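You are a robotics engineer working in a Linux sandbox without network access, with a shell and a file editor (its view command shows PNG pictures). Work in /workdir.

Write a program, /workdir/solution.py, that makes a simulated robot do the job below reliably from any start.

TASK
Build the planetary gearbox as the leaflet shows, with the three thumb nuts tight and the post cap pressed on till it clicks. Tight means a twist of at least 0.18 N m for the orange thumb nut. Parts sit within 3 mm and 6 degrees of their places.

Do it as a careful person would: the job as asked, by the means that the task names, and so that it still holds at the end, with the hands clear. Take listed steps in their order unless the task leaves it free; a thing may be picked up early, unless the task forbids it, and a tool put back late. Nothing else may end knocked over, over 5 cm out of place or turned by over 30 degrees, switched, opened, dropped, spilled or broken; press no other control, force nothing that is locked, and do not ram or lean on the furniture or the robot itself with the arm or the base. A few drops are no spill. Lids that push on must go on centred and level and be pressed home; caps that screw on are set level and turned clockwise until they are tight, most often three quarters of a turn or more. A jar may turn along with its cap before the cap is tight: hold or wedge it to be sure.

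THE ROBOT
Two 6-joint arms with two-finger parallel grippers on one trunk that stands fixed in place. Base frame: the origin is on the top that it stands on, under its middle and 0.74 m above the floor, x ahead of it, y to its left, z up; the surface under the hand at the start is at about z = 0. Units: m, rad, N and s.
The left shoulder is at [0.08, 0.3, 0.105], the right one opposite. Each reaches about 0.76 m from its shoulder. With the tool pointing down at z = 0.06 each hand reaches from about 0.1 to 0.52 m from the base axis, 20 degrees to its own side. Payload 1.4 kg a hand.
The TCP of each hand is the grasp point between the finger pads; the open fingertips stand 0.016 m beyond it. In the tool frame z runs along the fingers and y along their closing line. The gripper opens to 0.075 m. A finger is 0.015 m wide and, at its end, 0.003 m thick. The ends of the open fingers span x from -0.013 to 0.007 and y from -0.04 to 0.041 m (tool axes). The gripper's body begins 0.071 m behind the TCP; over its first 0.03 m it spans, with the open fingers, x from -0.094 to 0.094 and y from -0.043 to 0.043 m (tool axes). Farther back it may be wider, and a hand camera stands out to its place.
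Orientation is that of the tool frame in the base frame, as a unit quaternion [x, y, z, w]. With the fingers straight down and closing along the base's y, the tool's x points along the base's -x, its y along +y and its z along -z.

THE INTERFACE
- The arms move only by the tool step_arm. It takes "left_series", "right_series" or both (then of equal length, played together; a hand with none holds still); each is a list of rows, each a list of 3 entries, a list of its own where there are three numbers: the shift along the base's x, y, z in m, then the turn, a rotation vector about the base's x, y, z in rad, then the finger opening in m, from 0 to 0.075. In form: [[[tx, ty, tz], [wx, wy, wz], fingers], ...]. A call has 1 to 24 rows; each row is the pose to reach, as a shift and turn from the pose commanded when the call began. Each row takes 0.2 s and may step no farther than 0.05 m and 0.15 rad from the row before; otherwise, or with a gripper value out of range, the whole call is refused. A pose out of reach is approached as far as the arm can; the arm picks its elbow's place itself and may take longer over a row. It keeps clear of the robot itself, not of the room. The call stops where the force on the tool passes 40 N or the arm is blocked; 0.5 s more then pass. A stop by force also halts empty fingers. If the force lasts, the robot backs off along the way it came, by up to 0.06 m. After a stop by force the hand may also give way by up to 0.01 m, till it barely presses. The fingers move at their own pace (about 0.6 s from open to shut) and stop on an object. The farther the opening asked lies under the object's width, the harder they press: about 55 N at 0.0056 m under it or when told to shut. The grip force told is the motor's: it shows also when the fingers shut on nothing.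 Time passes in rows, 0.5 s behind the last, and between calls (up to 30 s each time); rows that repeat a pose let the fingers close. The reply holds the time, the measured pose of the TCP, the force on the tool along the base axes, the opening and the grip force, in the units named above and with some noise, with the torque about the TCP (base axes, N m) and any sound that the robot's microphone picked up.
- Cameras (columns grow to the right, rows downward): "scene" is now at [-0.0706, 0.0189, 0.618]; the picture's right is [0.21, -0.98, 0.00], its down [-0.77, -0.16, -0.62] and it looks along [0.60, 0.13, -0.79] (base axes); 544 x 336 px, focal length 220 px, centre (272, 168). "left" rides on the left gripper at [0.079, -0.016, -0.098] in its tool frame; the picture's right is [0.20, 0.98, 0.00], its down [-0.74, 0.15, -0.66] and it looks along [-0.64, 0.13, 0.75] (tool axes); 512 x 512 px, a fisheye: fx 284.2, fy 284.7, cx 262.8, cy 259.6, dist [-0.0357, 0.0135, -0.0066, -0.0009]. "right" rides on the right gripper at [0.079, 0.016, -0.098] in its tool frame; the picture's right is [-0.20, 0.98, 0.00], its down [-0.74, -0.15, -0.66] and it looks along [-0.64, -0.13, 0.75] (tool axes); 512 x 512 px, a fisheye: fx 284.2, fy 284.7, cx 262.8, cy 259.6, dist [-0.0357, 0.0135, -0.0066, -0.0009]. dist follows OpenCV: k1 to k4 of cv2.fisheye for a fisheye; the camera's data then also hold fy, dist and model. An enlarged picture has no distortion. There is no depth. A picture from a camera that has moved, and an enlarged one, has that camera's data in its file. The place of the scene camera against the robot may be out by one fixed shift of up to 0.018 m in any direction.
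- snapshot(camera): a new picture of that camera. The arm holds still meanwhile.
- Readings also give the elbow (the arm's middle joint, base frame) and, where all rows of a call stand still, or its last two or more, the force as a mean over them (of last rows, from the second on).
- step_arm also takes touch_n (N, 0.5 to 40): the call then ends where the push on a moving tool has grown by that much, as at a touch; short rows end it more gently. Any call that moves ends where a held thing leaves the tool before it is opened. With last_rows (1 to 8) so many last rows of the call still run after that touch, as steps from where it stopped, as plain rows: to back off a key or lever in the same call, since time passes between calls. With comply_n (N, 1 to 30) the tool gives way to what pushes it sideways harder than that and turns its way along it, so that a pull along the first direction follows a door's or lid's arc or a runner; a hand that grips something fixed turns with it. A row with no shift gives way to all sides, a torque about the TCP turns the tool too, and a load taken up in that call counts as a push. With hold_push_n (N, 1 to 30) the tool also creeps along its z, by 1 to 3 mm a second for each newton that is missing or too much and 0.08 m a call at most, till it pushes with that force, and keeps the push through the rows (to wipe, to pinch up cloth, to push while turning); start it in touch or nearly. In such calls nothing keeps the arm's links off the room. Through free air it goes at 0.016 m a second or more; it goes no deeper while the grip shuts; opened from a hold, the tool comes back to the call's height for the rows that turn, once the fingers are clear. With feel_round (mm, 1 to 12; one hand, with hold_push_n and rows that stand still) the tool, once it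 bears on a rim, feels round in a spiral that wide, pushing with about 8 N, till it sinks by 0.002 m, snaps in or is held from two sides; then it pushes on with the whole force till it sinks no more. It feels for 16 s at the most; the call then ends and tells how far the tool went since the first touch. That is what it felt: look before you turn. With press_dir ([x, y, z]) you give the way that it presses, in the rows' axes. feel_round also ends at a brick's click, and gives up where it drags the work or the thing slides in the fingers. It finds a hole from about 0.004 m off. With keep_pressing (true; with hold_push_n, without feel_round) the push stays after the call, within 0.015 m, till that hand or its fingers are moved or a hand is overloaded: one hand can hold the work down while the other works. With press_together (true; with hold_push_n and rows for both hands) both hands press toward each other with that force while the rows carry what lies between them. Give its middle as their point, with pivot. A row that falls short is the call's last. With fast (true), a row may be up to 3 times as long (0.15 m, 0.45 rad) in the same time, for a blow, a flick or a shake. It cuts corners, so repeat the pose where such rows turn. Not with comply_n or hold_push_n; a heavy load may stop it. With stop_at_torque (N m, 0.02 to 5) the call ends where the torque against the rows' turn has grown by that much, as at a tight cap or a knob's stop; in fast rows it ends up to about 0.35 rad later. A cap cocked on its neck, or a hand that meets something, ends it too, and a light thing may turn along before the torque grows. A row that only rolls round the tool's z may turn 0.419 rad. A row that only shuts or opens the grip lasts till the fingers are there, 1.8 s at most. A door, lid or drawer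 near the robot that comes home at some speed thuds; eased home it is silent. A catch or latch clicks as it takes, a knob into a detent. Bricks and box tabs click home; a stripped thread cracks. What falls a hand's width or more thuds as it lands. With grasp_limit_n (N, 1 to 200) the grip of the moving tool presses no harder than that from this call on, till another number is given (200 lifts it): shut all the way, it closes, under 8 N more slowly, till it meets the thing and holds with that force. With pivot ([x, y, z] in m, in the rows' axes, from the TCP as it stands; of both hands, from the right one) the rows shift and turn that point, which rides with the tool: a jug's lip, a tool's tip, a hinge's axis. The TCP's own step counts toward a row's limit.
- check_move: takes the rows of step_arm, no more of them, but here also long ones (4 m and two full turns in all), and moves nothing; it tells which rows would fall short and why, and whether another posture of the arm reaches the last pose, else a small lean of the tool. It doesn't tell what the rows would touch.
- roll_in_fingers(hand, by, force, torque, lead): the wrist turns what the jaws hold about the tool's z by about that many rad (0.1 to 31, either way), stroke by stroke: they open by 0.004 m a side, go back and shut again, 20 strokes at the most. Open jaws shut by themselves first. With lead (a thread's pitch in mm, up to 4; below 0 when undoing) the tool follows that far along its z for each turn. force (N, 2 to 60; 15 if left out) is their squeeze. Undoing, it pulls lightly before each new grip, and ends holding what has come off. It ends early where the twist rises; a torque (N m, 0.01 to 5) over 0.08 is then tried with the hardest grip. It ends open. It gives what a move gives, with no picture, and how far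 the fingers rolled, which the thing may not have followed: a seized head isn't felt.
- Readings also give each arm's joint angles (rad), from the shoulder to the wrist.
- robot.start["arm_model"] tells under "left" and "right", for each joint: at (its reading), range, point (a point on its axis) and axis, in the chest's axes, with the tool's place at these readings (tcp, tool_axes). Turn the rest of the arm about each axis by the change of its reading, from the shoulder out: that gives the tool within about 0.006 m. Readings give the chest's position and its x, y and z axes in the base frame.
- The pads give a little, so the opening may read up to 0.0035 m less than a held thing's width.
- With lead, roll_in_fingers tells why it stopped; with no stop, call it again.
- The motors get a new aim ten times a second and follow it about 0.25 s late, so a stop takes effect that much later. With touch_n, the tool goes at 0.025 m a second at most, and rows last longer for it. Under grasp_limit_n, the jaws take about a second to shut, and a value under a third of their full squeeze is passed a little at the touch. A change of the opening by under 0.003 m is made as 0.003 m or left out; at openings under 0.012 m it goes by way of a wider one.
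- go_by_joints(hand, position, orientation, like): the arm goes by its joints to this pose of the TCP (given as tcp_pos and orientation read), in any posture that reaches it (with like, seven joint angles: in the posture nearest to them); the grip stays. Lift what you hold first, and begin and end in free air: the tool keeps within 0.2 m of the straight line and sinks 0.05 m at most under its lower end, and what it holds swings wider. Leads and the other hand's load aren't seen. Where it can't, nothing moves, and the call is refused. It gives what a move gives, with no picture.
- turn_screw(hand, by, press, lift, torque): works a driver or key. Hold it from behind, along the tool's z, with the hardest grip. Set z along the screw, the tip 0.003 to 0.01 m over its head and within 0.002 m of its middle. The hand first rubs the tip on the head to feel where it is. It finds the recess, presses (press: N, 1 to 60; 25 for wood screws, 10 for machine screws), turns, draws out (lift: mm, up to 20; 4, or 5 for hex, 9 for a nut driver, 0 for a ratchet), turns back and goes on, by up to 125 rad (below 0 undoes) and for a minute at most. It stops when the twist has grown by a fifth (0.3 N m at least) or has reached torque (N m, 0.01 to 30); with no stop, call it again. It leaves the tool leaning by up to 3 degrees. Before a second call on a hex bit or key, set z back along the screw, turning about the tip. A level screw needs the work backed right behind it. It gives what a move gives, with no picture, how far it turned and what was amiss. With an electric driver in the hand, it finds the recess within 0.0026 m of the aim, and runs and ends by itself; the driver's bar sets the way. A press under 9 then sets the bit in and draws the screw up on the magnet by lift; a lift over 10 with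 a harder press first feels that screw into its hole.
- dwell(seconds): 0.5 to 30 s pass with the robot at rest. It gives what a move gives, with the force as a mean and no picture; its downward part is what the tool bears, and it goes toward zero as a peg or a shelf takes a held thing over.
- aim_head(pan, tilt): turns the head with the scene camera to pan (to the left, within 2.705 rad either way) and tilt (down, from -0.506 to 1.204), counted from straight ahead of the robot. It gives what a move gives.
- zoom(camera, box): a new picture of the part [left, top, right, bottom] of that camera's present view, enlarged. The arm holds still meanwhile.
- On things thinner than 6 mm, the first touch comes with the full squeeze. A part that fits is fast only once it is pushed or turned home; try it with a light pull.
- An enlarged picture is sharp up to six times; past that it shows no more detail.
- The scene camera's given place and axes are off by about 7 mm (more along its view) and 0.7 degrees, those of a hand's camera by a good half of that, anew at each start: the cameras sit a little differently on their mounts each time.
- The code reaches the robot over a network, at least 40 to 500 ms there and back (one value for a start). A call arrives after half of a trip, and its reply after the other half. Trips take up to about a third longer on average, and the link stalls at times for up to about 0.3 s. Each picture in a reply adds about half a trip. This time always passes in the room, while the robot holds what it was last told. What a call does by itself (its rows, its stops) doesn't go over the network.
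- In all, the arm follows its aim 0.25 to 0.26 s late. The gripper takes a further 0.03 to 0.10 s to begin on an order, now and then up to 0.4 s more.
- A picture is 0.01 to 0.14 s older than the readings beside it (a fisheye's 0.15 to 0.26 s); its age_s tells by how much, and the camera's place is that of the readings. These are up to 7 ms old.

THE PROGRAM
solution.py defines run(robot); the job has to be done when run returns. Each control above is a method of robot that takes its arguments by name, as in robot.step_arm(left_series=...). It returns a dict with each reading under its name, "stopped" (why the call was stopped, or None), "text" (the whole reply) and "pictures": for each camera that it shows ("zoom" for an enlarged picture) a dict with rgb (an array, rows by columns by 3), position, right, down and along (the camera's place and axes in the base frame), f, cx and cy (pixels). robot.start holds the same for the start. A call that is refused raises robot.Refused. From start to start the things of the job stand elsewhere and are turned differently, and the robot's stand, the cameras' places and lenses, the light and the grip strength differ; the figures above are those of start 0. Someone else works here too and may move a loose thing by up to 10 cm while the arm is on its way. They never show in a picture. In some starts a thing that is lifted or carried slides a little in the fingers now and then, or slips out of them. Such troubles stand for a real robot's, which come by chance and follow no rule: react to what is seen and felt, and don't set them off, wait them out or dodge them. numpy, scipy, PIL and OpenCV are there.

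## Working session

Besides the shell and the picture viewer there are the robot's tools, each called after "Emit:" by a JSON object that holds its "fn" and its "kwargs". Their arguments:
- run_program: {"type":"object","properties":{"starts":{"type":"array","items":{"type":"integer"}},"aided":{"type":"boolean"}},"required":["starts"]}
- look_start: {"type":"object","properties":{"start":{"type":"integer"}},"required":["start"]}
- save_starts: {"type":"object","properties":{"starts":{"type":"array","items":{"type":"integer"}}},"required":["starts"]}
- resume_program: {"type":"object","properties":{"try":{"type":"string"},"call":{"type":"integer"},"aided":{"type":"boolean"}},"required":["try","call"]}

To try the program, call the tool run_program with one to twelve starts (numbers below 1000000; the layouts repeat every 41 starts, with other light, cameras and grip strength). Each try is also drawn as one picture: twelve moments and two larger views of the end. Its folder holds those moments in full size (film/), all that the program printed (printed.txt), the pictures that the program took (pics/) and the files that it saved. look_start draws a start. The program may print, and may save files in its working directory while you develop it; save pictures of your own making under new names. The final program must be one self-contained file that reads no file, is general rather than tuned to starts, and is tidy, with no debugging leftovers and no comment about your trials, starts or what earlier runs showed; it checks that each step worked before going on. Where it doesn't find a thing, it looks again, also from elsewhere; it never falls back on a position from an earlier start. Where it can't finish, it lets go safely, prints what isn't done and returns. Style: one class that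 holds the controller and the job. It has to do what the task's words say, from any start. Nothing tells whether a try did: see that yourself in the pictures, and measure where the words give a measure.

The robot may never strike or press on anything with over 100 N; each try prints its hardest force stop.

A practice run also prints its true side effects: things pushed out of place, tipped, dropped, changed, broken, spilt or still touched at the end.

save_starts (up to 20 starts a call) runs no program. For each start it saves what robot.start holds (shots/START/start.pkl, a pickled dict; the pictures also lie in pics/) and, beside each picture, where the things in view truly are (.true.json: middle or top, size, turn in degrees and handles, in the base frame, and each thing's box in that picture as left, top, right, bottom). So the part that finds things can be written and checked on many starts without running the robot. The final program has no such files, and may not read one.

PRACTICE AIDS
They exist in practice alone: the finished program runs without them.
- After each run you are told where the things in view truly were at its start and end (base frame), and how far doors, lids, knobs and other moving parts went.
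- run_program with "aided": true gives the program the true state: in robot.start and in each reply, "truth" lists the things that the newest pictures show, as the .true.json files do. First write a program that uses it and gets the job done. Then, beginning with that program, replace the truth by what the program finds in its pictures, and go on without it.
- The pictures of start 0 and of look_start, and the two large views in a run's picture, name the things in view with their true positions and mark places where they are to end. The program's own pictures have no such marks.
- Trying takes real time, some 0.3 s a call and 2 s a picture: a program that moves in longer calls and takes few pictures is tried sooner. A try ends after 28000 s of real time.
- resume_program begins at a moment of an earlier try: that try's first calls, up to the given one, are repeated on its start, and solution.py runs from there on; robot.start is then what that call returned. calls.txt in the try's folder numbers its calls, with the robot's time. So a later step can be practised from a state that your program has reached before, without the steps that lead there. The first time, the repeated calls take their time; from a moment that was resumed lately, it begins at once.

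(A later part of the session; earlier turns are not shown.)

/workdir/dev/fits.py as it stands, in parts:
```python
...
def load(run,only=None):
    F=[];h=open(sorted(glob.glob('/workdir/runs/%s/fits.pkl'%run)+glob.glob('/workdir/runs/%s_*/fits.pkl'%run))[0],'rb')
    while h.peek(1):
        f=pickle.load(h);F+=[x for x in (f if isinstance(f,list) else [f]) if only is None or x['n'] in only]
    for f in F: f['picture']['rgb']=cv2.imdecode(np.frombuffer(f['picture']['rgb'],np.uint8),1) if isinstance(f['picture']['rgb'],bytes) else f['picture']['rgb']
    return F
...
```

```bash
cd /workdir; cat src/t_move.py src/u_fix.py
```

```text
    # ------------------------------------------------------------ picking and placing

    def pick(self, arm, part, grip):
        """Take a part and lift it."""
        kind, planned = part.kind, part.pose
        self.spoilt.append(planned @ grip.tool)
        self.travel(arm, self.posture(arm, raised(planned @ grip.tool, PICK_LIFT)))
        self.set_fingers(arm, OPEN)
        self.rest()
        there = self.confirm(arm, part)
        self.look_round(arm, planned[:3, 3], 0.18)
        if not there or np.linalg.norm(difference(part.pose, planned) * (1, 1, 1, 0, 0, 0.03)) > 0.005:
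            self.spoilt.pop()
            raise Setback('the %s is not where it was' % kind.name)
        try:
            self.take_hold(arm, part, grip, PICK_SLACK)
        finally:
            self.forget(part)
        self.lost_at = None
        self.glide(arm, raised(arm.goal, PICK_LIFT))

    def take_hold(self, arm, part, grip, slack):
        """Come straight down round a part and shut the fingers on it."""
        kind, tool = part.kind, part.pose @ grip.tool
        land = relief(self.bodies() + self.fixtures(), tool[:3, 3], 0.2, MM)
        if self.strain(arm, tool, grip.width + slack, land, 0, slack / 8) == np.inf:
            raise Setback('there is no room for the fingers at the %s' % kind.name)
        self.set_fingers(arm, grip.width + slack)
        self.glide(arm, raised(tool, kind.height + 0.008))
        self.glide(arm, raised(tool, 0.009))
        for height in (0.006, 0.003, 0.001, 0):
            self.creep(arm, raised(tool, height), 0.8)
        self.note('at pick', kind.name, difference(self.tool(arm), tool))
        self.set_fingers(arm, 0.0)
        self.note('width', kind.name, arm.width - grip.width)
        if not -0.005 < arm.width - grip.width < 0.002:
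            self.let_go(arm, grip.width + slack - RELEASE_SLACK, PICK_LIFT)
            raise Setback('the grip on the %s failed' % kind.name)
        part.in_hand = inverse(self.tool(arm)) @ part.pose
        part.in_hand[1, 3] = inverse(grip.tool)[1, 3]
        arm.held = part

    def let_go(self, arm, width, lift):
        """Take off the push, open the fingers just enough and draw them straight up."""
        arm.held = None
        self.relax(arm)
        self.set_fingers(arm, width + RELEASE_SLACK)
        self.glide(arm, raised(arm.goal, lift))

    def measure_held(self, arm, view):
        """Refine how the held part sits in the fingers; if it has slid, search more widely."""
        part, tool = arm.held, self.tool(arm)
        model, others, pinch = part.kind.model, self.blockers(arm, part), pose((0, 0, 0.012))
        frame, confirmed = fit_pose([view], model, tool @ part.in_hand, (0.002, 0.002, 0.001, 0.05, 0.05, 0.05), others)
        for lean in (0, 0.04, -0.04, 0.08, -0.08, 0.13, -0.13, 0.19, -0.19, 0.26, -0.26):
            if confirmed > 0.52:
                break
            trials = [tool @ pinch @ pose(rotation=turn((0, lean, yaw))) @ inverse(pinch) @ part.in_hand
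                      for yaw in np.linspace(-0.14, 0.14, 9)]
            _, trial = slide(view, model, trials, others, 0.008, tool[:3, [0, 2]].T)
            fit = fit_pose([view], model, trial, (0.003, 0.003, 0.003, 0.08, 0.08, 0.08), others, (16, 10, 7, 5, 3, 2, 2))
            frame, confirmed = fit if fit[1] > confirmed + 0.02 else (frame, confirmed)
        self.note('held', part.kind.name, view, frame, confirmed, others, difference(frame, tool @ part.in_hand))
        if confirmed < 0.35:
            raise Setback('the %s is not in the fingers as it was' % part.kind.name)
        part.in_hand = inverse(tool) @ frame

    def measure_base(self, arm):
        """Refine the base's pose from where the hand is. Returns the pose as it shows from here, and the view."""
        base, doubt = self.base, (0.004, 0.004, 0.0005, 0.002, 0.002, 0.03)
        view = self.view(arm, apply(base.pose, (0, 0, 0.04)), 0.1)
        model, others = base.kind.model, self.blockers(arm, base)
        frame, confirmed = fit_pose([view], model, base.pose, doubt, others)
        if confirmed < 0.55:
            trials = [base.pose @ upright(0, 0, 0, yaw) for yaw in np.linspace(-0.25, 0.25, 21)]
            fit = fit_pose([view], model, slide(view, model, trials, others, 0.025)[1], doubt, others)
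            frame, confirmed = fit if fit[1] > confirmed + 0.02 else (frame, confirmed)
        self.note('base', 'base', view, frame, confirmed, others, difference(frame, base.pose))
        if confirmed < 0.33:
            self.lost_at, self.base = base.pose[:3, 3], None
            raise Setback('the base is not where it was')
        self.move_base(upright(*frame[:2, 3], 0, yaw_of(frame)))
        return frame, view

    def line_up(self, arm, seat, entry):
        """Measure the held part and its pin in one picture. Returns the tool's pose that seats the part."""
        part = arm.held
        self.rest()
        base, wide = self.measure_base(arm)
        tip = apply(base @ seat, (entry - seat[2, 3]) * UP)
        view = self.view(arm, (tip + apply(self.tool(arm) @ part.in_hand, part.kind.height / 2 * UP)) / 2,
                         max(0.04, part.kind.radius + 0.015))
        self.measure_held(arm, view)
        others = self.blockers(arm, self.base)
        fine, confirmed = fit_pose([view], self.base.kind.model, base, (0.0005, 0.0005, 0, 0, 0, 0.002), others, (5, 3, 2, 2))
        self.note('fine', 'base', view, fine, confirmed, others, difference(fine, base))
        if part.kind.name in ('planet', 'crank'):
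            self.measure_swing(arm, [wide, view], fine, 'carrier' if part.kind.name == 'planet' else 'sun')
        seat = copy_like(part.kind, self.present_seat(part.kind, seat), inverse(fine) @ self.tool(arm) @ part.in_hand)
        return fine @ seat @ inverse(part.in_hand)

    def present_seat(self, kind, seat):
        """Where a seat is by now: those of the gears go with the carrier, and the crank's with the sun."""
        if kind.name == 'planet':
            swing = self.swing_of('carrier')
            return upright(0, 0, 0, swing) @ seat @ upright(0, 0, 0, -3 * swing)
        if kind.name == 'sun':
            return seat @ upright(0, 0, 0, 4 * self.swing_of('carrier'))
        return seat @ upright(0, 0, 0, self.swing_of('sun')) if kind.name == 'crank' else seat

    def mounted_part(self, name):
        return next(part for part in self.mounted if part.kind.name == name)

    def swing_of(self, name):
        """How far a mounted part that can turn on the post is turned from its place."""
        part = self.mounted_part(name)
        return wrapped(yaw_of(part.seat), part.kind.period)

    def set_swing(self, name, swing):
        """Note that a part has turned on the post, and with the carrier its planets."""
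        change = swing - self.swing_of(name)
        for part in self.mounted:
            if part.kind.name == name:
                part.seat = upright(0, 0, 0, change) @ part.seat
            elif (name, part.kind.name) == ('carrier', 'planet'):
                part.seat = upright(0, 0, 0, change) @ part.seat @ upright(0, 0, 0, -3 * change)
        self.move_base(self.base.pose)

    def measure_swing(self, arm, views, base, name):
        part = self.mounted_part(name)
        others = self.blockers(arm, part)
        fits = [fit_pose(views, part.kind.model, base @ part.seat @ upright(0, 0, 0, yaw), (0.0004, 0.0004, 0, 0, 0, 0.05), others)
                for yaw in (0, 0.08, -0.08, 0.18, -0.18)]
        frame, confirmed = max(fits, key=lambda fit: fit[1])
        self.note('swing', name, views[0], frame, confirmed, others, difference(frame, base @ part.seat))
        if confirmed > 0.3:
            self.set_swing(name, wrapped(yaw_of(inverse(base) @ frame), part.kind.period))

    def height_over(self, arm, goal):
        point = arm.held.in_hand[:3, 3]
        return (apply(self.tool(arm), point) - apply(goal, point))[2]

    def turned_goal(self, arm, goal, yaw):
        """The tool's pose that turns the held part by so much about its own axis."""
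        return goal @ arm.held.in_hand @ upright(0, 0, 0, yaw) @ inverse(arm.held.in_hand)

    def lower(self, arm, goal, bottom, stride, push, level=0.0):
        """Sink the held part to a height over the goal, unless it takes more than that push. Tells whether it got there."""
        height, force, clicks = (arm.goal[:3, 3] - goal[:3, 3])[2], 0, self.clicks
        while self.height_over(arm, goal) > bottom + 0.8 * MM and not (self.clicks > clicks and arm.held.kind.name == 'cap'):
            lag = self.height_over(arm, arm.goal)
            if (force > push - 2 and lag > 0.6 * push / STIFFNESS) or lag > 1.8 * push / STIFFNESS:
                return False
            left = (push - force) / STIFFNESS + MM if lag > MM else stride
            height -= max(min(stride, left, self.height_over(arm, goal) - bottom), MM)
            force = self.creep(arm, raised(goal, height), level, 0.5 * (lag < 0.8 * MM))[arm.side + '_wrist_force'][2]
            point = pose(arm.held.in_hand[:3, 3])
            self.note('lower', self.height_over(arm, goal), difference(self.tool(arm) @ point, arm.goal @ point), force, self.clicks)
        return True

    def thread_on(self, arm, goal, seat, entry):
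        """Hover just over the pin, look again and come straight down. Returns the newest goal and whether the pin is in."""
        kind, rise, point = arm.held.kind, entry - seat[2, 3], pose(arm.held.in_hand[:3, 3])
        self.glide(arm, raised(goal, rise + 0.011), 0.2)
        for height in (7, 4.5, 3.5):
            self.creep(arm, raised(goal, rise + height * MM), 0.8)
        for _ in range(4):
            goal = self.line_up(arm, seat, entry)
            miss = difference(self.tool(arm) @ point, goal @ point)
            self.note('seen', self.height_over(arm, goal) - rise, miss)
            if np.linalg.norm(miss[:2]) + kind.wide * kind.radius * abs(miss[5]) < 1.4 * MM:
                break
            for _ in range(2):
                self.creep(arm, raised(goal, rise + 0.003), 0.8)
        for height, level, down in ((2.2, 0.8, 0.8), (0.7, 0.6, 0), (-1.3, 0, 0), (-3.3, 0, 0), (-5, 0, 0)):
            reply = self.creep(arm, raised(goal, rise + height * MM), level, down)
            self.note('feel', height, self.height_over(arm, goal) - rise, difference(self.tool(arm) @ point, arm.goal @ point), reply[arm.side + '_wrist_force'])
            if self.height_over(arm, goal) + 0.25 * max(self.height_over(arm, arm.goal), 0) < rise - 2 * MM:
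                return goal, True
        return goal, False

    def work_down(self, arm, goal):
        """Push the threaded part down to its seat. A gear whose teeth butt is eased, turned a little and tried again."""
        kind = arm.held.kind
        push, bottom = (FIRM_PUSH, -9 * MM) if kind.pressed else (LIGHT_PUSH, kind.standoff - 3 * MM)
        for yaw in (0, 0.13, -0.13, 0.26, -0.26) if kind.name in GEARS else (0,):
            aim = self.turned_goal(arm, goal, yaw)
            if yaw:
                self.note('twist', yaw)
                height = self.height_over(arm, goal) + 1.5 * MM
                self.creep(arm, raised(arm.goal, height - (arm.goal[2, 3] - goal[2, 3])))
                self.creep(arm, raised(aim, height))
            if self.lower(arm, aim, 0.004 if kind.pressed else 0.018, 7 * MM, push):
                self.lower(arm, aim, bottom, 3 * MM, push)
            if self.height_over(arm, goal) < 11 * MM:
                break

    def turn_back(self, arm, goal):
        """Turn the seated sun or crank, and with it the whole train of gears, to where the leaflet shows it."""
        yaw = wrapped(yaw_of(inverse(self.base.pose) @ self.tool(arm) @ arm.held.in_hand), arm.held.kind.period)
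        self.note('turn back', yaw)
        if abs(yaw) > 0.03 and self.height_over(arm, goal) < 4 * MM:
            self.relax(arm)
            self.glide(arm, self.turned_goal(arm, raised(arm.goal, 1.5 * MM), -yaw), 0.3)

    def leave_on_pin(self, arm, goal, seat):
        """Bring the threaded part down as far as it goes, and let go of it."""
        kind = arm.held.kind
        with suppress(Setback):
            self.work_down(arm, goal)
            if kind.name in DRIVERS:
                self.turn_back(arm, goal)
        self.let_go(arm, arm.width + 0.0015, max(0.02, CLEAR_HEIGHT - kind.standoff - seat[2, 3] - arm.goal[2, 3] + goal[2, 3]))

    def insert(self, arm, seat, entry):
        """Thread the held part onto its pin and leave it at its seat."""
        part, rise = arm.held, entry - seat[2, 3]
        goal = self.base.pose @ self.present_seat(part.kind, seat) @ inverse(part.in_hand)
        self.spoilt.append(goal)
        self.travel(arm, self.posture(arm, raised(goal, CLEAR_HEIGHT - seat[2, 3])))
        goal = self.line_up(arm, seat, entry)
        self.glide(arm, raised(goal, self.height_over(arm, goal) - 0.003))
        for _ in range(6):
            goal, threaded = self.thread_on(arm, goal, seat, entry)
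            if threaded and (part.kind.pressed or self.lower(arm, goal, rise - 4.5 * MM, 2 * MM, LIGHT_PUSH)):
                return self.leave_on_pin(arm, goal, seat)
            self.note('jam', self.height_over(arm, goal) - rise)
            self.glide(arm, raised(goal, rise + 0.014), 0.15)
        raise Setback('the %s does not go onto its pin' % part.kind.name)

    def put_down(self, arm, frame):
        """Stand the held part on the table."""
        part = arm.held
        self.travel(arm, self.posture(arm, raised(frame @ inverse(part.in_hand), PICK_LIFT)))
        self.rest()
        with suppress(Setback):
            self.measure_held(arm, self.view(arm, apply(self.tool(arm) @ part.in_hand, part.kind.height / 2 * UP),
                                             max(0.04, part.kind.radius + 0.015)))
        goal = frame @ inverse(part.in_hand)
        self.glide(arm, raised(goal, 0.008))
        self.lower(arm, goal, -3 * MM, 2 * MM, 5, 0.6)
        part.pose = frame
        self.loose.append(part)
        self.let_go(arm, arm.width + 0.004, PICK_LIFT)

    # ------------------------------------------------------------ the nuts

    def stroke_plan(self, nut):
        """The arm, the grip and the first and last heading of the longest clockwise stroke that there is at a nut."""
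        land, best = relief(self.bodies(), nut[:3, 3], 0.2, MM), (0.3, None)
        headings = np.arange(72) * FULL / 36
        for arm, tilt in product(self.ready_arms(), TILTS[:5]):
            grip, first, roll = make_grip((0, 0), 0, 25.5, 5, 0, tilt), None, 0
            tools = [nut @ upright(0, 0, 0, heading) @ grip.tool for heading in headings[:36]]
            free = [self.strain(arm, tool, grip.width + STROKE_SLACK, land, 0.025, 3 * MM) < np.inf for tool in tools]
            for heading, tool, can in zip(headings, tools * 2, free * 2):
                if not can:
                    first = None
                    continue
                if first is None or abs(self.posture(arm, tool)[5] - roll) > 1:
                    first = heading
                roll = self.posture(arm, tool)[5]
                merit = (heading - first) * (1 - 0.8 * tilt) * (0.8 if self.parked(arm) else 1)
                best = max(best, (merit, (arm, grip, heading, first)), key=lambda option: option[0])
        if best[1] is None:
            raise Setback('no hand can turn at the nut')
        return best[1]

    def wind(self, arm, nut, grip, first, last, pace=1.0):
        """Turn the hand about a nut's axis from one heading to another. Returns the twist that it then exerts."""
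        def posture_at(share):
            return self.posture(arm, nut @ upright(0, 0, 0, first + share * (last - first)) @ grip.tool)

        return self.follow(arm, self.paced(arm, posture_at, pace))[arm.side + '_moment'][2]

    def grip_nut(self, arm, part, grip, heading, force):
        """Look where the nut is by now, and shut the fingers on it. Returns its pose at its seat."""
        self.rest()
        base, _ = self.measure_base(arm)
        nut = upright(*apply(base, part.seat[:3, 3])[:2], NUT_SEAT)
        for _ in range(2):
            self.creep(arm, nut @ upright(0, 0, 0, heading) @ grip.tool, 0.7)
        self.note('at nut', difference(self.tool(arm), arm.goal))
        self.set_fingers(arm, 0.0, force)
        if abs(arm.width - grip.width) > 0.005:
            raise Setback('the nut is not on its stud')
        return nut

    def tighten(self, part):
        """Run a nut down its thread with a light grip, which slips at the seat, and make it tight with a firm one."""
        nut = upright(*part.pose[:2, 3], NUT_SEAT)
        arm, grip, first, last = self.stroke_plan(nut)
        self.note('stroke', arm.side, first, last, grip.cost)
        tool = nut @ upright(0, 0, 0, first) @ grip.tool
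        self.travel(arm, self.posture(arm, raised(tool, 0.025)))
        self.set_fingers(arm, grip.width + STROKE_SLACK)
        self.glide(arm, tool)
        needed, twists, tight = FULL * THREAD / PITCH / (first - last), [], False
        while not tight:
            if len(twists) > 1.6 * needed + 2:
                raise Setback('the nut does not get tight')
            nut = self.grip_nut(arm, part, grip, first, LIGHT_GRIP)
            twists.append(self.wind(arm, nut, grip, first, last))
            self.note('turn', twists[-1], difference(self.tool(arm), arm.goal))
            self.relax(arm)
            self.set_fingers(arm, grip.width + STROKE_SLACK)
            self.wind(arm, nut, grip, last, first)
            friction = np.clip(np.median(twists), 0, 0.12)
            if twists[-1] > friction + 0.08 or len(twists) > 1.05 * needed:
                tight = self.pull_tight(arm, part, grip, first, max(last, first - 0.9), friction + TIGHT_TWIST)
        self.glide(arm, raised(arm.goal, 0.04))

    def pull_tight(self, arm, part, grip, first, last, twist):
        """Turn a nut on in small steps with a firm grip. Tells whether the twist was reached."""
        nut, heading, reached = self.grip_nut(arm, part, grip, first, FULL_GRIP), first, 0
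        while heading > last + 0.07 and reached < 2:
            felt = self.wind(arm, nut, grip, heading, heading - 0.07, 0.3)
            self.note('tight', felt, twist, difference(self.tool(arm), arm.goal))
            reached += felt > twist
            heading -= 0.07
        self.relax(arm)
        self.set_fingers(arm, grip.width + STROKE_SLACK)
        self.wind(arm, nut, grip, heading, first)
        return reached == 2
```

```bash
cd /workdir; cat src/v_job.py; cat dev/harness.py dev/stub_full.py dev/lib.py dev/offline.py dev/ed.py dev/show.sh
```

```text
    # ------------------------------------------------------------ the job

    def hover_over(self, kind, frame):
        """Bring an open hand over a place on the base, as if to take a part from there. Returns the arm and the grip."""
        land = relief(self.bodies(self.threaded) + [(kind.model, frame)], frame[:3, 3], 0.2, MM)
        lift = max(CLEAR_HEIGHT - frame[2, 3], 0.02)
        options = [(self.strain(arm, frame @ grip.tool, grip.width + REGRIP_SLACK, land, lift, MM) + grip.cost
                    + self.parked(arm), arm, grip) for arm in self.ready_arms() for grip in kind.grips]
        strain, arm, grip = min(options, key=lambda option: option[0])
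        if strain == np.inf:
            raise Setback('no hand reaches the place of the %s' % kind.name)
        self.spoilt.append(frame @ grip.tool)
        self.travel(arm, self.posture(arm, raised(frame @ grip.tool, lift)))
        return arm, grip

    def look_at_pin(self, arm, kind, seat, entry):
        """The likeliest pose on the base of a part that is on its pin, and how well the picture confirms it."""
        self.set_fingers(arm, OPEN)
        self.rest()
        base, wide = self.measure_base(arm)
        best = (None, 0.0)
        for heights in (np.unique([0, kind.standoff]), np.arange(0, entry - seat[2, 3], 0.007)):
            view = self.view(arm, apply(base @ seat, (kind.height / 2 + np.mean(heights)) * UP),
                             max(0.04, kind.radius + 0.015) + np.ptp(heights) / 3)
            if kind.name == 'planet':
                self.measure_swing(arm, [wide, view], base, 'carrier')
            others = self.blockers(arm, self.threaded)
            for height, lean in product(heights, kind.leans):
                trials = [base @ raised(self.present_seat(kind, seat), height) @ trial @ lean for trial in kind.trials]
                _, frame = slide(view, kind.model, trials, others, 0.004, np.array([UP, 0.2 * view.frame[:3, 0]]))
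                fit = fit_pose([view], kind.model, frame, (0.0005, 0.0005, 0.004, 0.02, 0.02, 0.1), others, (8, 5, 3, 2, 2))
                best = max(best, fit, key=lambda option: option[1])
            self.note('on pin', kind.name, view, *best, others, difference(best[0], base @ seat))
            if best[1] > 0.5:
                break
        return inverse(base) @ best[0], best[1]

    def find_on_pin(self, kind, seat, entry):
        """Look from above for a part on its pin, in doubt from several sides. Returns it, or None."""
        above = raised(self.base.pose @ seat, CLEAR_HEIGHT - seat[2, 3] + 0.02)
        looks = [self.look_at_pin(arm, kind, seat, entry) for arm in self.ready_arms()
                 if apart(self.tool(arm), above) < kind.radius + 0.02]
        while len(looks) < 2 + (self.lost_at is None) and not any(confirmed > 0.5 for _, confirmed in looks):
            looks.append(self.look_at_pin(self.hover_over(kind, self.base.pose @ seat)[0], kind, seat, entry))
        frame, confirmed = max(looks, key=lambda look: look[1])
        if confirmed < (0.36 if self.lost_at is None else 0.48):
            return None
        return SimpleNamespace(kind=kind, pose=self.base.pose @ frame, seat=frame, in_hand=None)

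    def insist(self, kind, done):
        """Search until done() holds, twice over if need be."""
        if not (self.search(done, self.lost_at) or self.search(done)):
            raise Failure('the %s is not to be found' % kind.name)

    def fetch(self, kind, seat):
        """Pick up a part so that it can go to its seat. Returns the arm and the part's pose on the base."""
        for _ in range(4):
            self.insist(kind, lambda: any(part.kind is kind for part in self.loose))
            part = min((part for part in self.loose if part.kind is kind), key=lambda part: apart(part.pose, self.base.pose))
            arm, grip, goal = self.plan_move(part, self.base.pose @ seat)
            if arm.tint is None:
                self.prepare(arm)
                continue
            self.pick(arm, part, grip)
            if goal[2, 3] > MM:
                return arm, inverse(self.base.pose) @ goal
            self.put_down(arm, goal)
        raise Setback('the %s could not be taken in a good grip' % kind.name)

    def press_home(self, part, seat):
        """Take hold of a part that is on its pin, and bring it down and round to its place."""
        seat = copy_like(part.kind, self.present_seat(part.kind, seat), part.seat)
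        part.seat = upright(*part.seat[:3, 3], yaw_of(part.seat))
        self.move_base(self.base.pose)
        arm, grip = self.hover_over(part.kind, part.pose)
        self.take_hold(arm, part, grip, REGRIP_SLACK)
        self.threaded = None
        self.leave_on_pin(arm, self.base.pose @ upright(*seat[:3, 3], yaw_of(part.seat)) @ inverse(part.in_hand), seat)

    def back_off(self):
        """After a setback: draw the working hand up, find the base if it is gone, and stand what is held on the table."""
        working = [arm for arm in self.ready_arms() if not self.parked(arm)]
        for arm in working:
            if arm.held is None and arm.opening == 0:
                self.set_fingers(arm, min(arm.width + RELEASE_SLACK, OPEN))
            near = self.base is None or apart(self.tool(arm), self.base.pose) < 0.18
            with suppress(Setback):
                self.glide(arm, raised(self.tool(arm), max(0.01, (0.135 if near else 0.07) - self.tool(arm)[2, 3])))
        self.insist(self.kinds['base'], lambda: self.base is not None)
        for arm in working:
            if arm.held is not None:
                spots = [spot for spot in self.free_spots(arm.held, 40) if self.strain(
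                    arm, spot @ inverse(arm.held.in_hand), arm.width + 0.009,
                    relief(self.bodies() + self.fixtures(), spot[:3, 3], 0.2, MM), PICK_LIFT, 2 * MM) < 1.5]
                if not spots:
                    raise Setback('there is no place to put the %s down' % arm.held.kind.name)
                self.put_down(arm, spots[0])
            self.set_fingers(arm, OPEN)
            self.rest()
            self.look_round(arm, self.tool(arm)[:3, 3] * (1, 1, 0), 0.2)

    def mount(self, name, place, height, entry):
        """One step of the leaflet, until the part is seen at its seat and is fast where it has to be."""
        kind, seat, entry = self.kinds[name], upright(*np.multiply(place, MM), height * MM), entry * MM
        self.spoilt, self.clicks = [], 0
        upset = touched = tightened = False
        retouches = 0
        for _ in range(20):
            try:
                if upset:
                    self.back_off()
                    upset = False
                if touched and (self.threaded is not None or self.lacking(kind) > 0):
                    self.threaded = self.find_on_pin(kind, seat, entry)
                    self.insist(kind, lambda: self.lacking(kind) <= 0)
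                part = self.threaded
                if part is None:
                    arm, goal = self.fetch(kind, seat)
                    touched = True
                    self.insert(arm, goal, entry)
                    continue
                rise = part.seat[2, 3] - seat[2, 3] - SHOULDER * np.sin(tilt_of(part.seat)) - 2 * MM
                askew = name in DRIVERS and abs(wrapped(yaw_of(part.seat), kind.period)) > 0.065
                if rise > kind.standoff or (retouches < 2 and (askew or (name == 'cap' and not self.clicks))):
                    retouches += 1
                    self.press_home(part, seat)
                elif name == 'nut' and (rise > 0 or not tightened):
                    self.tighten(part)
                    tightened = True
                else:
                    self.mounted.append(part)
                    self.base.kind.colours = self.base.kind.colours + kind.colours
                    self.threaded = self.lost_at = None
                    return
            except Setback as setback:
                print(setback)
                self.note('SETBACK', setback)
                upset = True
        raise Failure('the %s could not be mounted' % name)

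    def survey(self):
        self.find_mat()
        self.prepare(self.arms['left'])
        self.search(lambda: all(self.lacking(kind) <= 0 for kind in self.kinds.values()))
        self.insist(self.kinds['base'], lambda: self.base is not None)

    def build(self):
        """The whole job. The hands end parked, and what is not done is printed."""
        try:
            if self.base is None:
                self.survey()
            for step in STEPS[len(self.mounted):]:
                self.mount(*step)
            print('The gearbox is built.')
        except (Setback, Failure) as failure:
            print('Stopped because %s. Not done: %s.' % (failure, ', '.join(step[0] for step in STEPS[len(self.mounted):])))
            with suppress(Setback, Failure):
                self.back_off()
        for arm in self.ready_arms():
            with suppress(Setback):
                self.park(arm)
exec(open('/workdir/dev/lib.py').read())
import time,copy
from rec import Rec
cv2.setNumThreads(1)
np.set_printoptions(precision=1,suppress=True,linewidth=220)
def fmt(x):
    if isinstance(x,np.ndarray) and x.shape==(4,4): return '(%.1f %.1f %.1f y%.1f t%.1f)'%(*x[:3,3]*1e3,np.degrees(yaw_of(x)),np.degrees(tilt_of(x)))
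    if isinstance(x,np.ndarray) and x.shape==(6,): return '[%.1f %.1f %.1f|%.1f %.1f %.1f]'%(*x[:3]*1e3,*np.degrees(x[3:]))
    if isinstance(x,(float,np.floating)): return '%.4g'%x
    if isinstance(x,SimpleNamespace) or (isinstance(x,list) and x and isinstance(x[0],tuple)): return ''
    return str(x)
LIMIT=[80,6]
class Dev(GearboxBuilder):
    def note(s,*a):
        R=s.robot;n=len(R.log)-1+R.offset
        s.nset=getattr(s,'nset',0)+(a[0]=='SETBACK')
        R.notes.write('%d %s\n'%(n,' '.join(fmt(x) for x in a)));R.notes.flush()
        if len(a)>5 and isinstance(a[2],SimpleNamespace) and a[3] is not None:
            names={id(k.model):k.name for k in s.kinds.values()};names.update({id(m):i for i,m in enumerate(s.gripper.blockers)})
            p=a[2].picture
            pickle.dump(dict(n=n,what=a[0],kind=a[1],picture={**p,'rgb':cv2.imencode('.png',p['rgb'])[1].tobytes()},cam=a[2].frame,frame=a[3],conf=a[4],others=[(names[id(m)],f) for m,f in a[5] if id(m) in names]),R.fits);R.fits.flush()
    def state(s):
        def P(p): return None if p is None else {**vars(p),'kind':p.kind.name}
        return copy.deepcopy(dict(arms={k:{**{x:y for x,y in vars(a).items() if x!='blank'},'held':P(a.held)} for k,a in s.arms.items()},mat=s.mat,base=P(s.base),loose=[P(p) for p in s.loose],mounted=[P(p) for p in s.mounted],grid_shift=s.grid_shift,random=s.random))
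    def restore(s,d):
        def P(p): return None if p is None else SimpleNamespace(**{**p,'kind':s.kinds[p['kind']]})
        s.arms={k:SimpleNamespace(**{**vars(s.arms[k]),**a,'held':P(a['held'])}) for k,a in d['arms'].items()}
        s.mat,s.grid_shift,s.random=d['mat'],d['grid_shift'],d['random'];s.base=P(d['base']);s.loose=[P(p) for p in d['loose']];s.mounted=[P(p) for p in d['mounted']]
    def checkpoint(s,label):
        R=s.robot;n=len(R.log)-1+R.offset;R.states[n]=s.state();s.note('CHECKPOINT',label,'t=',R.t,'real',time.time()-R.t0,'cpu',time.process_time())
    def mount(s,*step):
        s.checkpoint(step[0]);s.nset=0;return super().mount(*step)
    def ask(s,name,**a):
        if time.time()-s.robot.t0>LIMIT[0]*60 or getattr(s,'nset',0)>LIMIT[1]: s.note('ABORT');raise RuntimeError('dev guard')
        return super().ask(name,**a)
def begin(robot,resume=None):
    R=Rec(robot);R.offset=0;R.notes=open('notes.txt','w');R.fits=open('fits.pkl','wb');R.states={};R.t0=time.time()
    if resume:
        R.offset=resume[1];d=pickle.load(open('/workdir/runs/%s/states.pkl'%resume[0],'rb'));R.start=d['start'];g=Dev(R);g.restore(d[resume[1]])
        R.states={k:v for k,v in d.items() if k!='start' and k<=resume[1]}
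    else: g=Dev(R)
    return g
def end(g):
    R=g.robot;g.checkpoint('END')
    import resource;g.note('mem MB',resource.getrusage(resource.RUSAGE_SELF).ru_maxrss/1024)
    pickle.dump({'start':R.start,**R.states},open('states.pkl','wb'))
    pickle.dump([(fn,kw,{k:v for k,v in r.items() if k!='pictures'}) for fn,kw,r in R.log],open('log.pkl','wb'))
exec(open('/workdir/dev/harness.py').read())
def run(robot):
    g=begin(robot)
    try: g.build()
    finally: end(g)
import sys,pickle,os
sys.path.insert(0,'/workdir/dev')
import glob
SRC=''.join(open(f).read() for f in sorted(glob.glob('/workdir/src/[a-y]_*.py')));BUILT='/tmp/built_%d.py'%os.getpid()
import linecache;linecache.cache[BUILT]=(len(SRC),None,SRC.splitlines(True),BUILT);exec(compile(SRC,BUILT,'exec'))
exec(open('/workdir/dev/harness.py').read())
import io
class Fake:
    Refused=RuntimeError
    def __init__(s,start): s.start=start;s.log=[0];s.offset=0;s.notes=io.StringIO();s.fits=io.BytesIO();s.t0=time.time();s.t=0
def offline(run,n):
    d=pickle.load(open('/workdir/runs/%s/states.pkl'%run,'rb'));g=Dev(Fake(d['start']));g.restore(d[n]);g.barred=lambda arm,postures,opening:np.zeros(len(postures),bool);return g
def sub(path, old, new):
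    s=open(path).read(); assert s.count(old)==1,(path,old,s.count(old)); open(path,'w').write(s.replace(old,new))
def cut(path, first, nxt, new, ind='    '):
    s=open(path).read(); a=s.index(ind+'def '+first+'('); b=s.index(ind+'def '+nxt+'(') if nxt else len(s); open(path,'w').write(s[:a]+new+s[b:])
T='src/t_move.py';V='src/v_job.py';R='src/r_look.py';I='src/i_kinds.py';P='src/p_class.py';Q='src/q_travel.py';S='src/s_plan.py';U='src/u_fix.py';H='src/h_find.py'
#!/bin/bash
# usage: show.sh RUN pattern
for R in $(ls -d /workdir/runs/$1 /workdir/runs/$1_* 2>/dev/null); do echo "== $(basename $R)"; grep -E "$2" $R/notes.txt | cut -c1-${3:-140}; done
```

```bash
cd /workdir; ls runs | tr '\n' ' '; grep -l "stop_at_torque" runs/*/calls.txt | head; dev/show.sh 034 'stroke|tight' | head -70
```

```text
001_start0 003_start0 004_start0 005_start1 006_start0 007_start0 007_start5 007_start7 008_start0 009_start7 010_start0 011_start1 011_start10 011_start2 011_start3 012_start41 012_start45 012_start46 012_start47 012_start49 012_start52 012_start54 012_start55 013_start41 014_start46 015_start46 016_start46 017_start46 018_start46 019_start46 020_start46 021_start46 022_start46 023_start46 024_start46 025_start87 026_start87 027_start0 028_start0 029_start82 029_start83 029_start85 029_start87 029_start88 029_start97 030_start87 031_start82 031_start83 031_start85 031_start87 031_start88 031_start97 032_start87 032_start88 032_start97 034_start46 034_start82 034_start83 034_start85 034_start87 034_start88 034_start89 034_start97 == 034_start46
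660 stroke left 8.029 3.84 0.225
778 stroke left 8.029 3.84 0.225
898 tight 0.37 0.345 [0.8 0.6 -0.2|0.0 0.9 1.9]
899 tight 0.42 0.345 [0.7 1.0 -0.4|0.3 0.9 2.2]
1132 stroke left 8.203 4.014 0.225
1251 tight 0.32 0.335 [0.8 1.1 -0.8|-0.2 0.1 1.6]
1252 tight 0.35 0.335 [1.1 1.3 -0.8|-0.1 0.4 1.7]
1253 tight 0.42 0.335 [1.0 1.3 -1.0|-0.0 0.1 2.1]
1309 stroke left 7.679 3.491 0.225
1430 stroke left 7.679 3.491 0.225
1506 tight 0.18 0.4 [0.7 -0.4 -0.3|-0.3 1.1 1.0]
1507 tight 0.18 0.4 [0.7 -0.6 -0.6|-0.2 0.8 0.9]
1508 tight 0.31 0.4 [0.7 -0.5 -0.8|-0.2 0.6 1.8]
1509 tight 0.37 0.4 [0.4 -0.8 -0.9|-0.0 0.7 2.1]
1510 tight 0.42 0.4 [0.6 -1.0 -0.9|0.3 0.7 2.3]
1511 tight 0.47 0.4 [1.0 -0.5 -1.0|0.2 0.6 2.2]
== 034_start82
1067 stroke right 8.029 5.76 0.225
1238 tight 0.28 0.32 [0.3 0.6 -1.0|-0.1 0.1 2.1]
1239 tight 0.37 0.32 [0.4 0.6 -0.6|-0.4 0.2 2.2]
1240 tight 0.39 0.32 [0.7 0.0 -0.6|-0.3 0.1 2.6]
1340 stroke left 6.807 4.712 0.45
1520 tight 0.25 0.34 [-1.4 1.1 -4.3|0.3 0.2 1.2]
1521 tight 0.25 0.34 [-1.4 1.1 -4.3|0.1 -0.1 1.1]
1522 tight 0.39 0.34 [-1.8 0.6 -4.0|0.2 0.3 2.2]
1523 tight 0.4 0.34 [-1.7 0.8 -3.8|-0.0 0.2 2.3]
1533 stroke left 6.807 4.712 0.45
1551 tight 0.15 0.4 [0.1 1.0 -0.5|0.1 -0.3 1.1]
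1552 tight 0.37 0.4 [-0.3 -0.0 -0.7|-0.3 -0.5 2.0]
1553 tight 0.44 0.4 [0.5 1.0 -0.8|-0.3 -0.2 2.2]
1554 tight 0.52 0.4 [0.0 0.3 -0.6|-0.3 0.0 2.6]
1565 stroke left 6.807 4.712 0.45
1582 stroke left 6.807 4.712 0.45
1752 stroke left 6.807 4.712 0.45
1790 stroke left 6.807 4.712 0.45
1807 stroke left 6.807 4.712 0.45
== 034_start83
1107 stroke right 9.25 5.236 0.225
1226 tight 0.28 0.33 [-0.1 0.4 -0.8|0.0 -0.3 2.1]
1227 tight 0.35 0.33 [-0.8 0.8 -0.8|-0.2 -0.3 1.9]
1228 tight 0.37 0.33 [-0.1 0.6 -1.3|-0.3 0.1 2.5]
1440 stroke left 7.505 3.491 0.225
1559 tight 0.27 0.325 [0.6 3.3 -0.4|1.1 0.1 1.9]
1560 tight 0.27 0.325 [0.4 3.0 -0.5|1.1 0.3 1.6]
1561 tight 0.34 0.325 [1.1 2.8 -0.6|0.9 0.1 2.2]
1562 tight 0.35 0.325 [0.4 2.1 -0.5|1.1 0.0 2.2]
1686 stroke right 9.425 5.411 0
1806 tight 0.06 0.325 [-1.3 1.4 0.6|0.5 0.6 0.3]
1807 tight 0.05 0.325 [-1.5 1.3 0.6|0.6 0.5 0.1]
1808 tight 0.04 0.325 [-0.7 1.5 0.7|0.7 0.4 -0.1]
1809 tight 0.07 0.325 [-1.4 1.7 0.6|0.6 0.5 0.1]
1810 tight 0.06 0.325 [0.1 1.2 0.1|0.8 0.2 -0.2]
1811 tight 0.04 0.325 [0.3 1.2 0.2|0.7 0.2 0.1]
1812 tight 0.03 0.325 [-0.7 1.9 0.5|0.5 0.1 0.2]
1813 tight 0.07 0.325 [0.7 0.9 0.5|0.6 0.1 -0.2]
1814 tight 0.07 0.325 [1.0 0.9 0.6|0.6 0.1 -0.1]
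1815 tight 0.02 0.325 [1.4 1.2 0.1|0.5 -0.1 -0.4]
1816 tight 0.06 0.325 [1.0 1.2 0.5|0.8 -0.2 0.2]
1817 tight 0.06 0.325 [1.1 1.5 0.3|0.6 -0.1 -0.2]
1837 tight 0.28 0.33 [-1.0 1.9 1.2|0.4 0.4 1.6]
1838 tight 0.3 0.33 [-0.7 1.7 1.4|0.5 0.3 1.7]
1839 tight 0.36 0.33 [-0.5 1.3 1.3|0.9 0.0 2.1]
1840 tight 0.45 0.33 [-0.7 1.8 1.3|0.6 0.2 2.1]
== 034_start85
681 stroke left 8.378 4.189 0.225
800 tight 0.28 0.32 [0.4 0.3 -0.8|-0.2 0.2 1.4]
801 tight 0.28 0.32 [-0.2 1.6 -0.8|-0.2 0.1 1.9]
802 tight 0.38 0.32 [-0.1 0.8 -1.3|-0.1 0.4 2.0]
803 tight 0.44 0.32 [-0.0 1.1 -1.4|-0.3 0.5 1.7]
```

```bash
cd /workdir; cat dev/rec.py; cat dev/tr.py; cat src/f_grid.py | sed -n 120,192p
```

```text
import pickle
class Rec:
    """records all calls of the robot"""
    def __init__(s,robot): s.robot=robot;s.start=robot.start;s.Refused=robot.Refused;s.log=[('start',{},robot.start)];s.tag=None;s.t=0
    def __getattr__(s,fn):
        def f(**kw):
            r=getattr(s.robot,fn)(**kw);s.t=r.get('t',s.t)
            s.log.append((fn,{} if fn=='check_move' else dict(kw,tag=s.tag),{k:v for k,v in r.items() if k!='pictures'}));return r
        return f
import pickle,sys,numpy as np,glob
run,a,b,name=sys.argv[1],int(sys.argv[2]),int(sys.argv[3]),sys.argv[4]
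L=pickle.load(open('/workdir/runs/%s/log.pkl'%run,'rb'))
off=int(sys.argv[5]) if len(sys.argv)>5 else 0
N={}
for l in open('/workdir/runs/%s/notes.txt'%run): N.setdefault(int(l.split()[0]),[]).append(l.split(' ',1)[1].strip())
for i in range(a,b+1):
    fn,kw,r=L[i-off];T=r.get('truth') or []
    base=[t for t in T if t['name']=='gearbox base'];p=[t for t in T if name in t['name']]
    p=max(p,key=lambda t:t['centre'][2]) if p else None
    f=lambda t:'%4.0f %4.0f %3.0f y%4.0f t%d'%(*np.array(t['centre'][:2])*1e3,t['foot_top_z'][0]*1e3,t['yaw'],t['tilt']) if t else '-'
    print(i,fn[:5],'B',f(base[0] if base else None),'| P',f(p),'|',(N.get(i) or [''])[0][:80])
        use = (apart < radius) & (pixel < 0.0017)
        weighted = slopes * (use / (1 + (misses / 0.4) ** 2))[:, None]
        frame = nudged(frame, -np.linalg.solve(weighted.T @ slopes + 1e3 * np.eye(6), weighted.T @ misses))
    if min(np.sum(use & (axis == k)) for k in (0, 1)) < 200 or np.mean(np.abs(misses[use]) < 0.5) < 0.7:
        return None
    number = np.rint(ground[rows, axis] / GRID_PITCH).astype(int) % GRID_BOLD
    for k in (0, 1):
        lines = use & (axis == k)
        bold = np.bincount(number[lines], strength[lines], GRID_BOLD) / (np.bincount(number[lines], None, GRID_BOLD) + 9)
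        frame[k, 3] -= wrapped(np.argmax(bold), GRID_BOLD) * GRID_PITCH
    return frame


# ---------------------------------------------------------------- an arm's true pose
# Its errors: joint offsets (6), joint gains (6), shift and lean of the foot (6), camera mount (6), wrist length (1).

ERROR_DOUBT = np.r_[0.02, 0.03, 0.03, 0.06, 0.04, 0.04, 0.003, 0.005, 0.005, 0.005, 0.008, 0.005,
                    0.05, 0.05, 0.01, 0.02, 0.03, 1e-5, 0.003, 0.003, 0.006, 0.01, 0.01, 0.01, 0.002]
USUAL_ANGLES = np.array([0.0, 0.3, 1.5, 1.1, 0.0, 0.0])


def corrected(arm, errors):
    """The arm as it truly is."""
    shape = SimpleNamespace(**{**vars(arm), 'wrist': arm.wrist + errors[24]})
    shape.offset, shape.gain = errors[:6] - errors[6:12] * USUAL_ANGLES, 1 + errors[6:12]
    shape.stand = pose(arm.foot + errors[12:15], turn(errors[15:18])) @ pose(-arm.foot)
    shape.camera = arm.camera @ pose(errors[18:21], turn(errors[21:24]))
    shape.errors = errors
    return shape


def true_tool(shape, angles):
    return shape.stand @ forward(shape, angles * shape.gain + shape.offset)


def angles_for(shape, tool, margin=0.04):
    """The readings at which the tool truly has this pose, or None if they are not within the limits."""
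    angles = backward(shape, inverse(shape.stand) @ tool)
    if angles is None:
        return None
    angles = (angles - shape.offset) / shape.gain
    return angles if joint_room(shape, angles) > margin else None


def joint_room(shape, angles):
    """How far the nearest joint is from its limit or the elbow from being stretched."""
    return min(np.min(angles - shape.low), np.min(shape.high - angles), angles[2] - 0.25)


def fit_errors(arm, sightings, errors):
    """Errors that explain pairs of readings and camera poses by the grid, and the median miss in mm."""
    def misses(scaled, period=GRID_PITCH * GRID_BOLD):
        shape = corrected(arm, scaled * ERROR_DOUBT)
        back = inverse(shape.camera)
        steps = np.array([difference(seen @ back, true_tool(shape, angles)) for angles, seen in sightings])
        if period:
            steps[:, :2] = wrapped(steps[:, :2], period)
        return steps

    def solve(scaled, scale):
        def residuals(values):
            steps = misses(values) / scale
            return np.r_[(steps / (1 + np.sum(steps ** 2, 1, keepdims=True) / 20) ** 0.4).ravel(), values]
        return least_squares(residuals, scaled, max_nfev=25).x

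    scaled = errors / ERROR_DOUBT
    if not errors.any():
        scaled = solve(scaled, np.array([1e3, 1e3, 0.002, 0.006, 0.006, 0.006]))
        waves = np.exp(2j * np.pi * misses(scaled)[:, :2] / (GRID_PITCH * GRID_BOLD)).mean(0)
        scaled[12:14] += np.angle(waves) / (2 * np.pi) * GRID_PITCH * GRID_BOLD / ERROR_DOUBT[12:14]
        scaled = solve(scaled, np.array([0.002, 0.002, 0.001, 0.004, 0.004, 0.004]))
    scaled = solve(scaled, np.array([0.0005, 0.0005, 0.0003, 0.0015, 0.0015, 0.002]))
    return scaled * ERROR_DOUBT, np.median(np.linalg.norm(misses(scaled)[:, :3], axis=1)) / MM
```

```bash
cd /workdir; python - <<'E'
import pickle,glob
for f in sorted(glob.glob('runs/02[2-6]*/log.pkl')):
    try: L=pickle.load(open(f,'rb'))
    except Exception as e: print(f,e);continue
    for i,(fn,kw,r) in enumerate(L):
        if 'stop_at_torque' in kw and r['stopped']:
            print(f,i,kw['stop_at_torque'],len(kw.get('left_series') or kw.get('right_series')),repr(r['stopped']));print(r['text'][:900]);print()
E
```

```text
runs/023_start46/log.pkl 64 0.1 24 'stopped in row 16 (left hand): the torque grew by the amount asked; the commanded pose is now the measured one'
t: 800.6
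left_tcp_pos: [0.3633, 0.1875, 0.0894]
left_orientation: [-0.25, 0.968, 0.003, -0.01]
left_wrist_force: [2.0, 0.8, 1.5]
left_moment: [-0.12, -0.13, -0.05]
left_width: 0.0235
left_finger_force: 11.8
left_joint angles: [0.258, 0.337, 0.0, 1.574, 1.25, 1.567, 0.764]
left_elbow: [0.1641, 0.2721, 0.354]
right_tcp_pos: [0.2734, -0.3012, 0.2505]
right_orientation: [0.0, 0.912, -0.005, 0.41]
right_wrist_force: [0.3, -0.7, -0.4]
right_moment: [0.0, -0.01, 0.06]
right_width: 0.0751
right_finger_force: 0.0
right_joint angles: [0.003, -0.698, 0.0, 1.941, 1.054, 1.581, -0.002]
right_elbow: [-0.09, -0.301, 0.307]
left joints allow a turn about the tool's z of: [2.967, -1.222]
chest position: [-0.0, -0.0, 0.1051]
chest axes: [[1.0, 0.0, 0.0], [0.0, 1.0, 0.0], [0.0, 0.0, 1.0]]
head pan, tilt: [0.401, 1.049]
stopped in row 16 (left hand): the torque grew by the amount asked; the commanded pose i
```

```bash
cd /workdir; dev/show.sh 034_start89 'stroke|turn|at nut|SETBACK|tight' | head -90; cat runs/034_start87/calls.txt | sed -n '1000,1030p' | cut -c1-200
```

```text
== 034_start89
807 turn back -0.276
1064 stroke left 7.33 3.491 0
1071 at nut [0.5 0.4 -0.9|0.2 -0.2 0.1]
1074 turn 0.03 [-0.4 0.7 -2.0|-0.5 0.5 0.6]
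1082 at nut [-0.0 0.2 -0.9|0.6 -0.1 0.2]
1085 turn 0.02 [2.6 2.2 -2.0|-0.1 -0.1 0.9]
1093 at nut [-0.7 1.0 -1.4|0.7 0.0 0.4]
1096 turn 0.04 [1.7 1.9 -2.0|-0.0 -0.0 1.0]
1104 at nut [-0.4 1.0 -0.4|0.5 -0.1 0.2]
1107 turn 0.08 [1.7 1.3 -1.5|-0.1 -0.3 0.8]
1115 at nut [-0.4 -0.3 -0.3|0.4 -0.1 0.0]
1118 turn 0.05 [1.4 1.4 -2.1|-0.4 0.1 0.8]
1126 at nut [0.1 0.3 1.1|0.4 -0.3 -0.0]
1129 turn 0.06 [0.9 0.9 -1.0|-0.2 -0.1 0.9]
1137 at nut [-0.6 1.3 -1.2|0.5 -0.2 -0.0]
1140 turn 0.04 [1.5 1.3 -0.8|-0.3 -0.2 0.8]
1148 at nut [0.8 -0.4 0.7|0.4 -0.3 0.1]
1151 turn 0.03 [2.2 1.7 -1.2|-0.1 -0.5 1.1]
1159 at nut [-1.2 0.5 -0.7|0.6 -0.2 0.2]
1162 turn 0.05 [2.3 2.1 -0.6|-0.1 -0.3 0.9]
1170 at nut [-0.5 0.2 0.3|0.5 -0.1 0.2]
1173 turn 0.17 [1.9 2.7 -1.1|-0.1 -0.0 1.0]
1181 at nut [-0.1 -0.4 0.3|0.4 -0.2 0.2]
1183 tight 0.3 0.325 [0.3 -0.7 -0.2|0.3 -0.5 2.4]
1184 tight 0.38 0.325 [0.7 -0.4 -0.5|0.1 -0.5 2.2]
1185 tight 0.44 0.325 [-0.1 -1.0 -0.4|0.0 -0.4 2.6]
1364 stroke right 9.25 5.585 0
1371 at nut [-0.6 -0.1 -1.8|-0.1 0.5 0.1]
1374 turn 0.05 [-0.1 -0.1 -1.3|-0.7 -0.5 1.0]
1382 at nut [0.1 -1.0 -0.4|-0.2 0.5 0.1]
1385 turn 0.04 [-1.2 0.8 -0.4|-0.0 -0.1 1.0]
1393 at nut [0.3 1.1 1.8|0.3 0.3 0.5]
1396 turn 0.07 [-2.1 1.6 0.0|-0.1 -0.4 0.5]
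1404 at nut [-0.4 -0.4 -0.0|-0.2 0.5 0.2]
1407 turn 0.06 [-2.1 1.2 -1.6|-0.1 -0.1 0.9]
1415 at nut [0.4 -0.0 -0.0|-0.1 0.1 0.5]
1418 turn 0.01 [-2.4 1.6 -0.5|0.0 0.3 1.0]
1426 at nut [-0.7 -0.2 0.1|-0.1 0.4 0.3]
1429 turn 0.04 [-2.5 1.8 -0.7|-0.0 -0.1 1.0]
1437 at nut [-0.0 -0.1 -0.1|-0.1 0.5 0.3]
1440 turn 0.04 [-2.2 1.7 -0.3|0.1 0.2 1.0]
1448 at nut [-0.6 0.3 0.1|-0.1 0.5 0.2]
1451 turn 0.04 [-2.5 2.0 -0.3|-0.0 0.1 0.8]
1459 at nut [-0.4 -2.1 -1.5|-0.6 0.5 0.0]
1462 turn 0.03 [-0.7 0.5 -2.4|-0.4 -0.2 1.1]
1470 at nut [-0.9 -0.7 -1.1|-0.3 0.5 0.4]
1473 turn 0.06 [-1.2 1.0 -0.6|-0.4 -0.5 1.0]
1481 at nut [0.1 -0.5 0.8|0.1 0.4 0.3]
1484 turn 0.16 [-1.8 1.7 -0.5|0.0 -0.3 1.3]
1492 at nut [-0.8 -0.0 0.1|-0.0 0.6 0.2]
1494 tight 0.1 0.32 [-0.9 1.4 0.1|0.3 0.3 1.1]
1495 tight 0.26 0.32 [-0.6 1.2 -0.2|0.2 0.2 1.5]
1496 tight 0.28 0.32 [0.6 0.8 -0.3|0.2 0.3 1.4]
1497 tight 0.31 0.32 [0.6 0.9 -0.3|0.1 0.0 1.9]
1498 tight 0.39 0.32 [0.2 1.0 -0.1|0.1 -0.1 2.1]
1499 tight 0.41 0.32 [1.1 0.5 -0.3|0.1 -0.2 2.5]
1502 SETBACK a pose is out of reach
1509 stroke right 9.25 5.585 0
1516 at nut [-0.6 -0.3 -0.2|0.0 0.4 -0.3]
1519 turn 0.14 [-1.8 0.3 -0.8|0.4 -0.9 1.3]
1527 at nut [-0.3 -0.4 0.7|-0.4 0.6 0.0]
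1530 turn 0.21 [-1.7 0.5 -0.9|0.4 -1.0 1.6]
1538 at nut [0.5 -0.3 0.9|-0.1 0.6 -0.0]
1540 tight 0.45 0.4 [-1.0 1.7 0.8|0.3 0.3 2.7]
1541 tight 0.51 0.4 [-0.9 1.6 0.8|0.3 0.1 2.7]
1544 SETBACK a pose is out of reach
1552 stroke right 9.25 5.585 0
1560 at nut [-0.2 -0.2 0.5|-0.8 1.2 -0.2]
1562 SETBACK right arm: stopped in row 16 (right hand): the held thing left the tool; the commanded pose is now the measured one
1570 stroke right 9.25 5.585 0
1577 at nut [0.3 0.6 0.1|0.2 -0.6 0.2]
1580 turn 0.22 [-1.7 1.3 2.3|0.1 1.5 1.8]
1588 at nut [-0.1 0.6 2.3|0.1 -1.0 0.6]
1590 tight 0.49 0.4 [-0.7 1.9 2.4|0.1 -0.7 3.3]
1591 tight 0.58 0.4 [-1.1 2.3 2.1|0.2 -0.9 3.3]
1594 SETBACK a pose is out of reach
1601 stroke right 9.25 5.585 0
1608 at nut [0.7 1.0 -0.3|0.2 0.1 -0.2]
1611 turn 0.1 [-0.2 0.4 -0.3|-0.4 -0.2 1.1]
1619 at nut [-1.0 -1.1 -0.9|-0.3 0.2 0.4]
1622 turn 0.03 [0.1 0.8 0.3|0.0 0.2 1.0]
1630 at nut [-0.0 -1.4 -0.7|-0.1 0.1 0.2]
1633 turn 0.02 [-0.8 0.9 -0.1|-0.0 0.1 1.0]
1641 at nut [0.6 1.3 1.6|0.2 -0.2 0.3]
1644 turn 0.03 [-0.8 0.9 -0.4|-0.4 0.3 1.0]
1652 at nut [-0.4 0.1 0.6|0.0 -0.0 0.4]
1655 turn 0.05 [-1.4 1.3 -0.6|-0.3 0.1 0.7]
1663 at nut [-0.3 -0.2 0.6|0.2 0.1 0.2]
1666 turn 0.07 [-0.3 0.8 -0.4|-0.2 0.1 0.7]
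1000 1375.1 s step_arm
1001 1376.6 s dwell
1002 1377.1 s zoom
1003 1378.7 s step_arm
1004 1380.1 s step_arm
1005 1382.2 s step_arm
1006 1388.0 s step_arm
1007 1392.2 s step_arm
1008 1393.3 s step_arm
1009 1395.5 s step_arm
1010 1401.3 s step_arm
1011 1405.5 s step_arm
1012 1406.9 s dwell
1013 1407.4 s zoom
1014 1409.1 s step_arm
1015 1410.5 s step_arm
1016 1412.8 s step_arm
1017 1418.6 s step_arm
1018 1422.8 s step_arm
1019 1423.9 s step_arm
1020 1426.1 s step_arm
1021 1431.9 s step_arm
1022 1436.0 s step_arm
1023 1437.4 s dwell
1024 1437.9 s zoom
1025 1439.6 s step_arm
1026 1440.9 s step_arm
1027 1443.2 s step_arm
1028 1448.9 s step_arm
1029 1453.1 s step_arm
1030 1454.3 s step_arm
```

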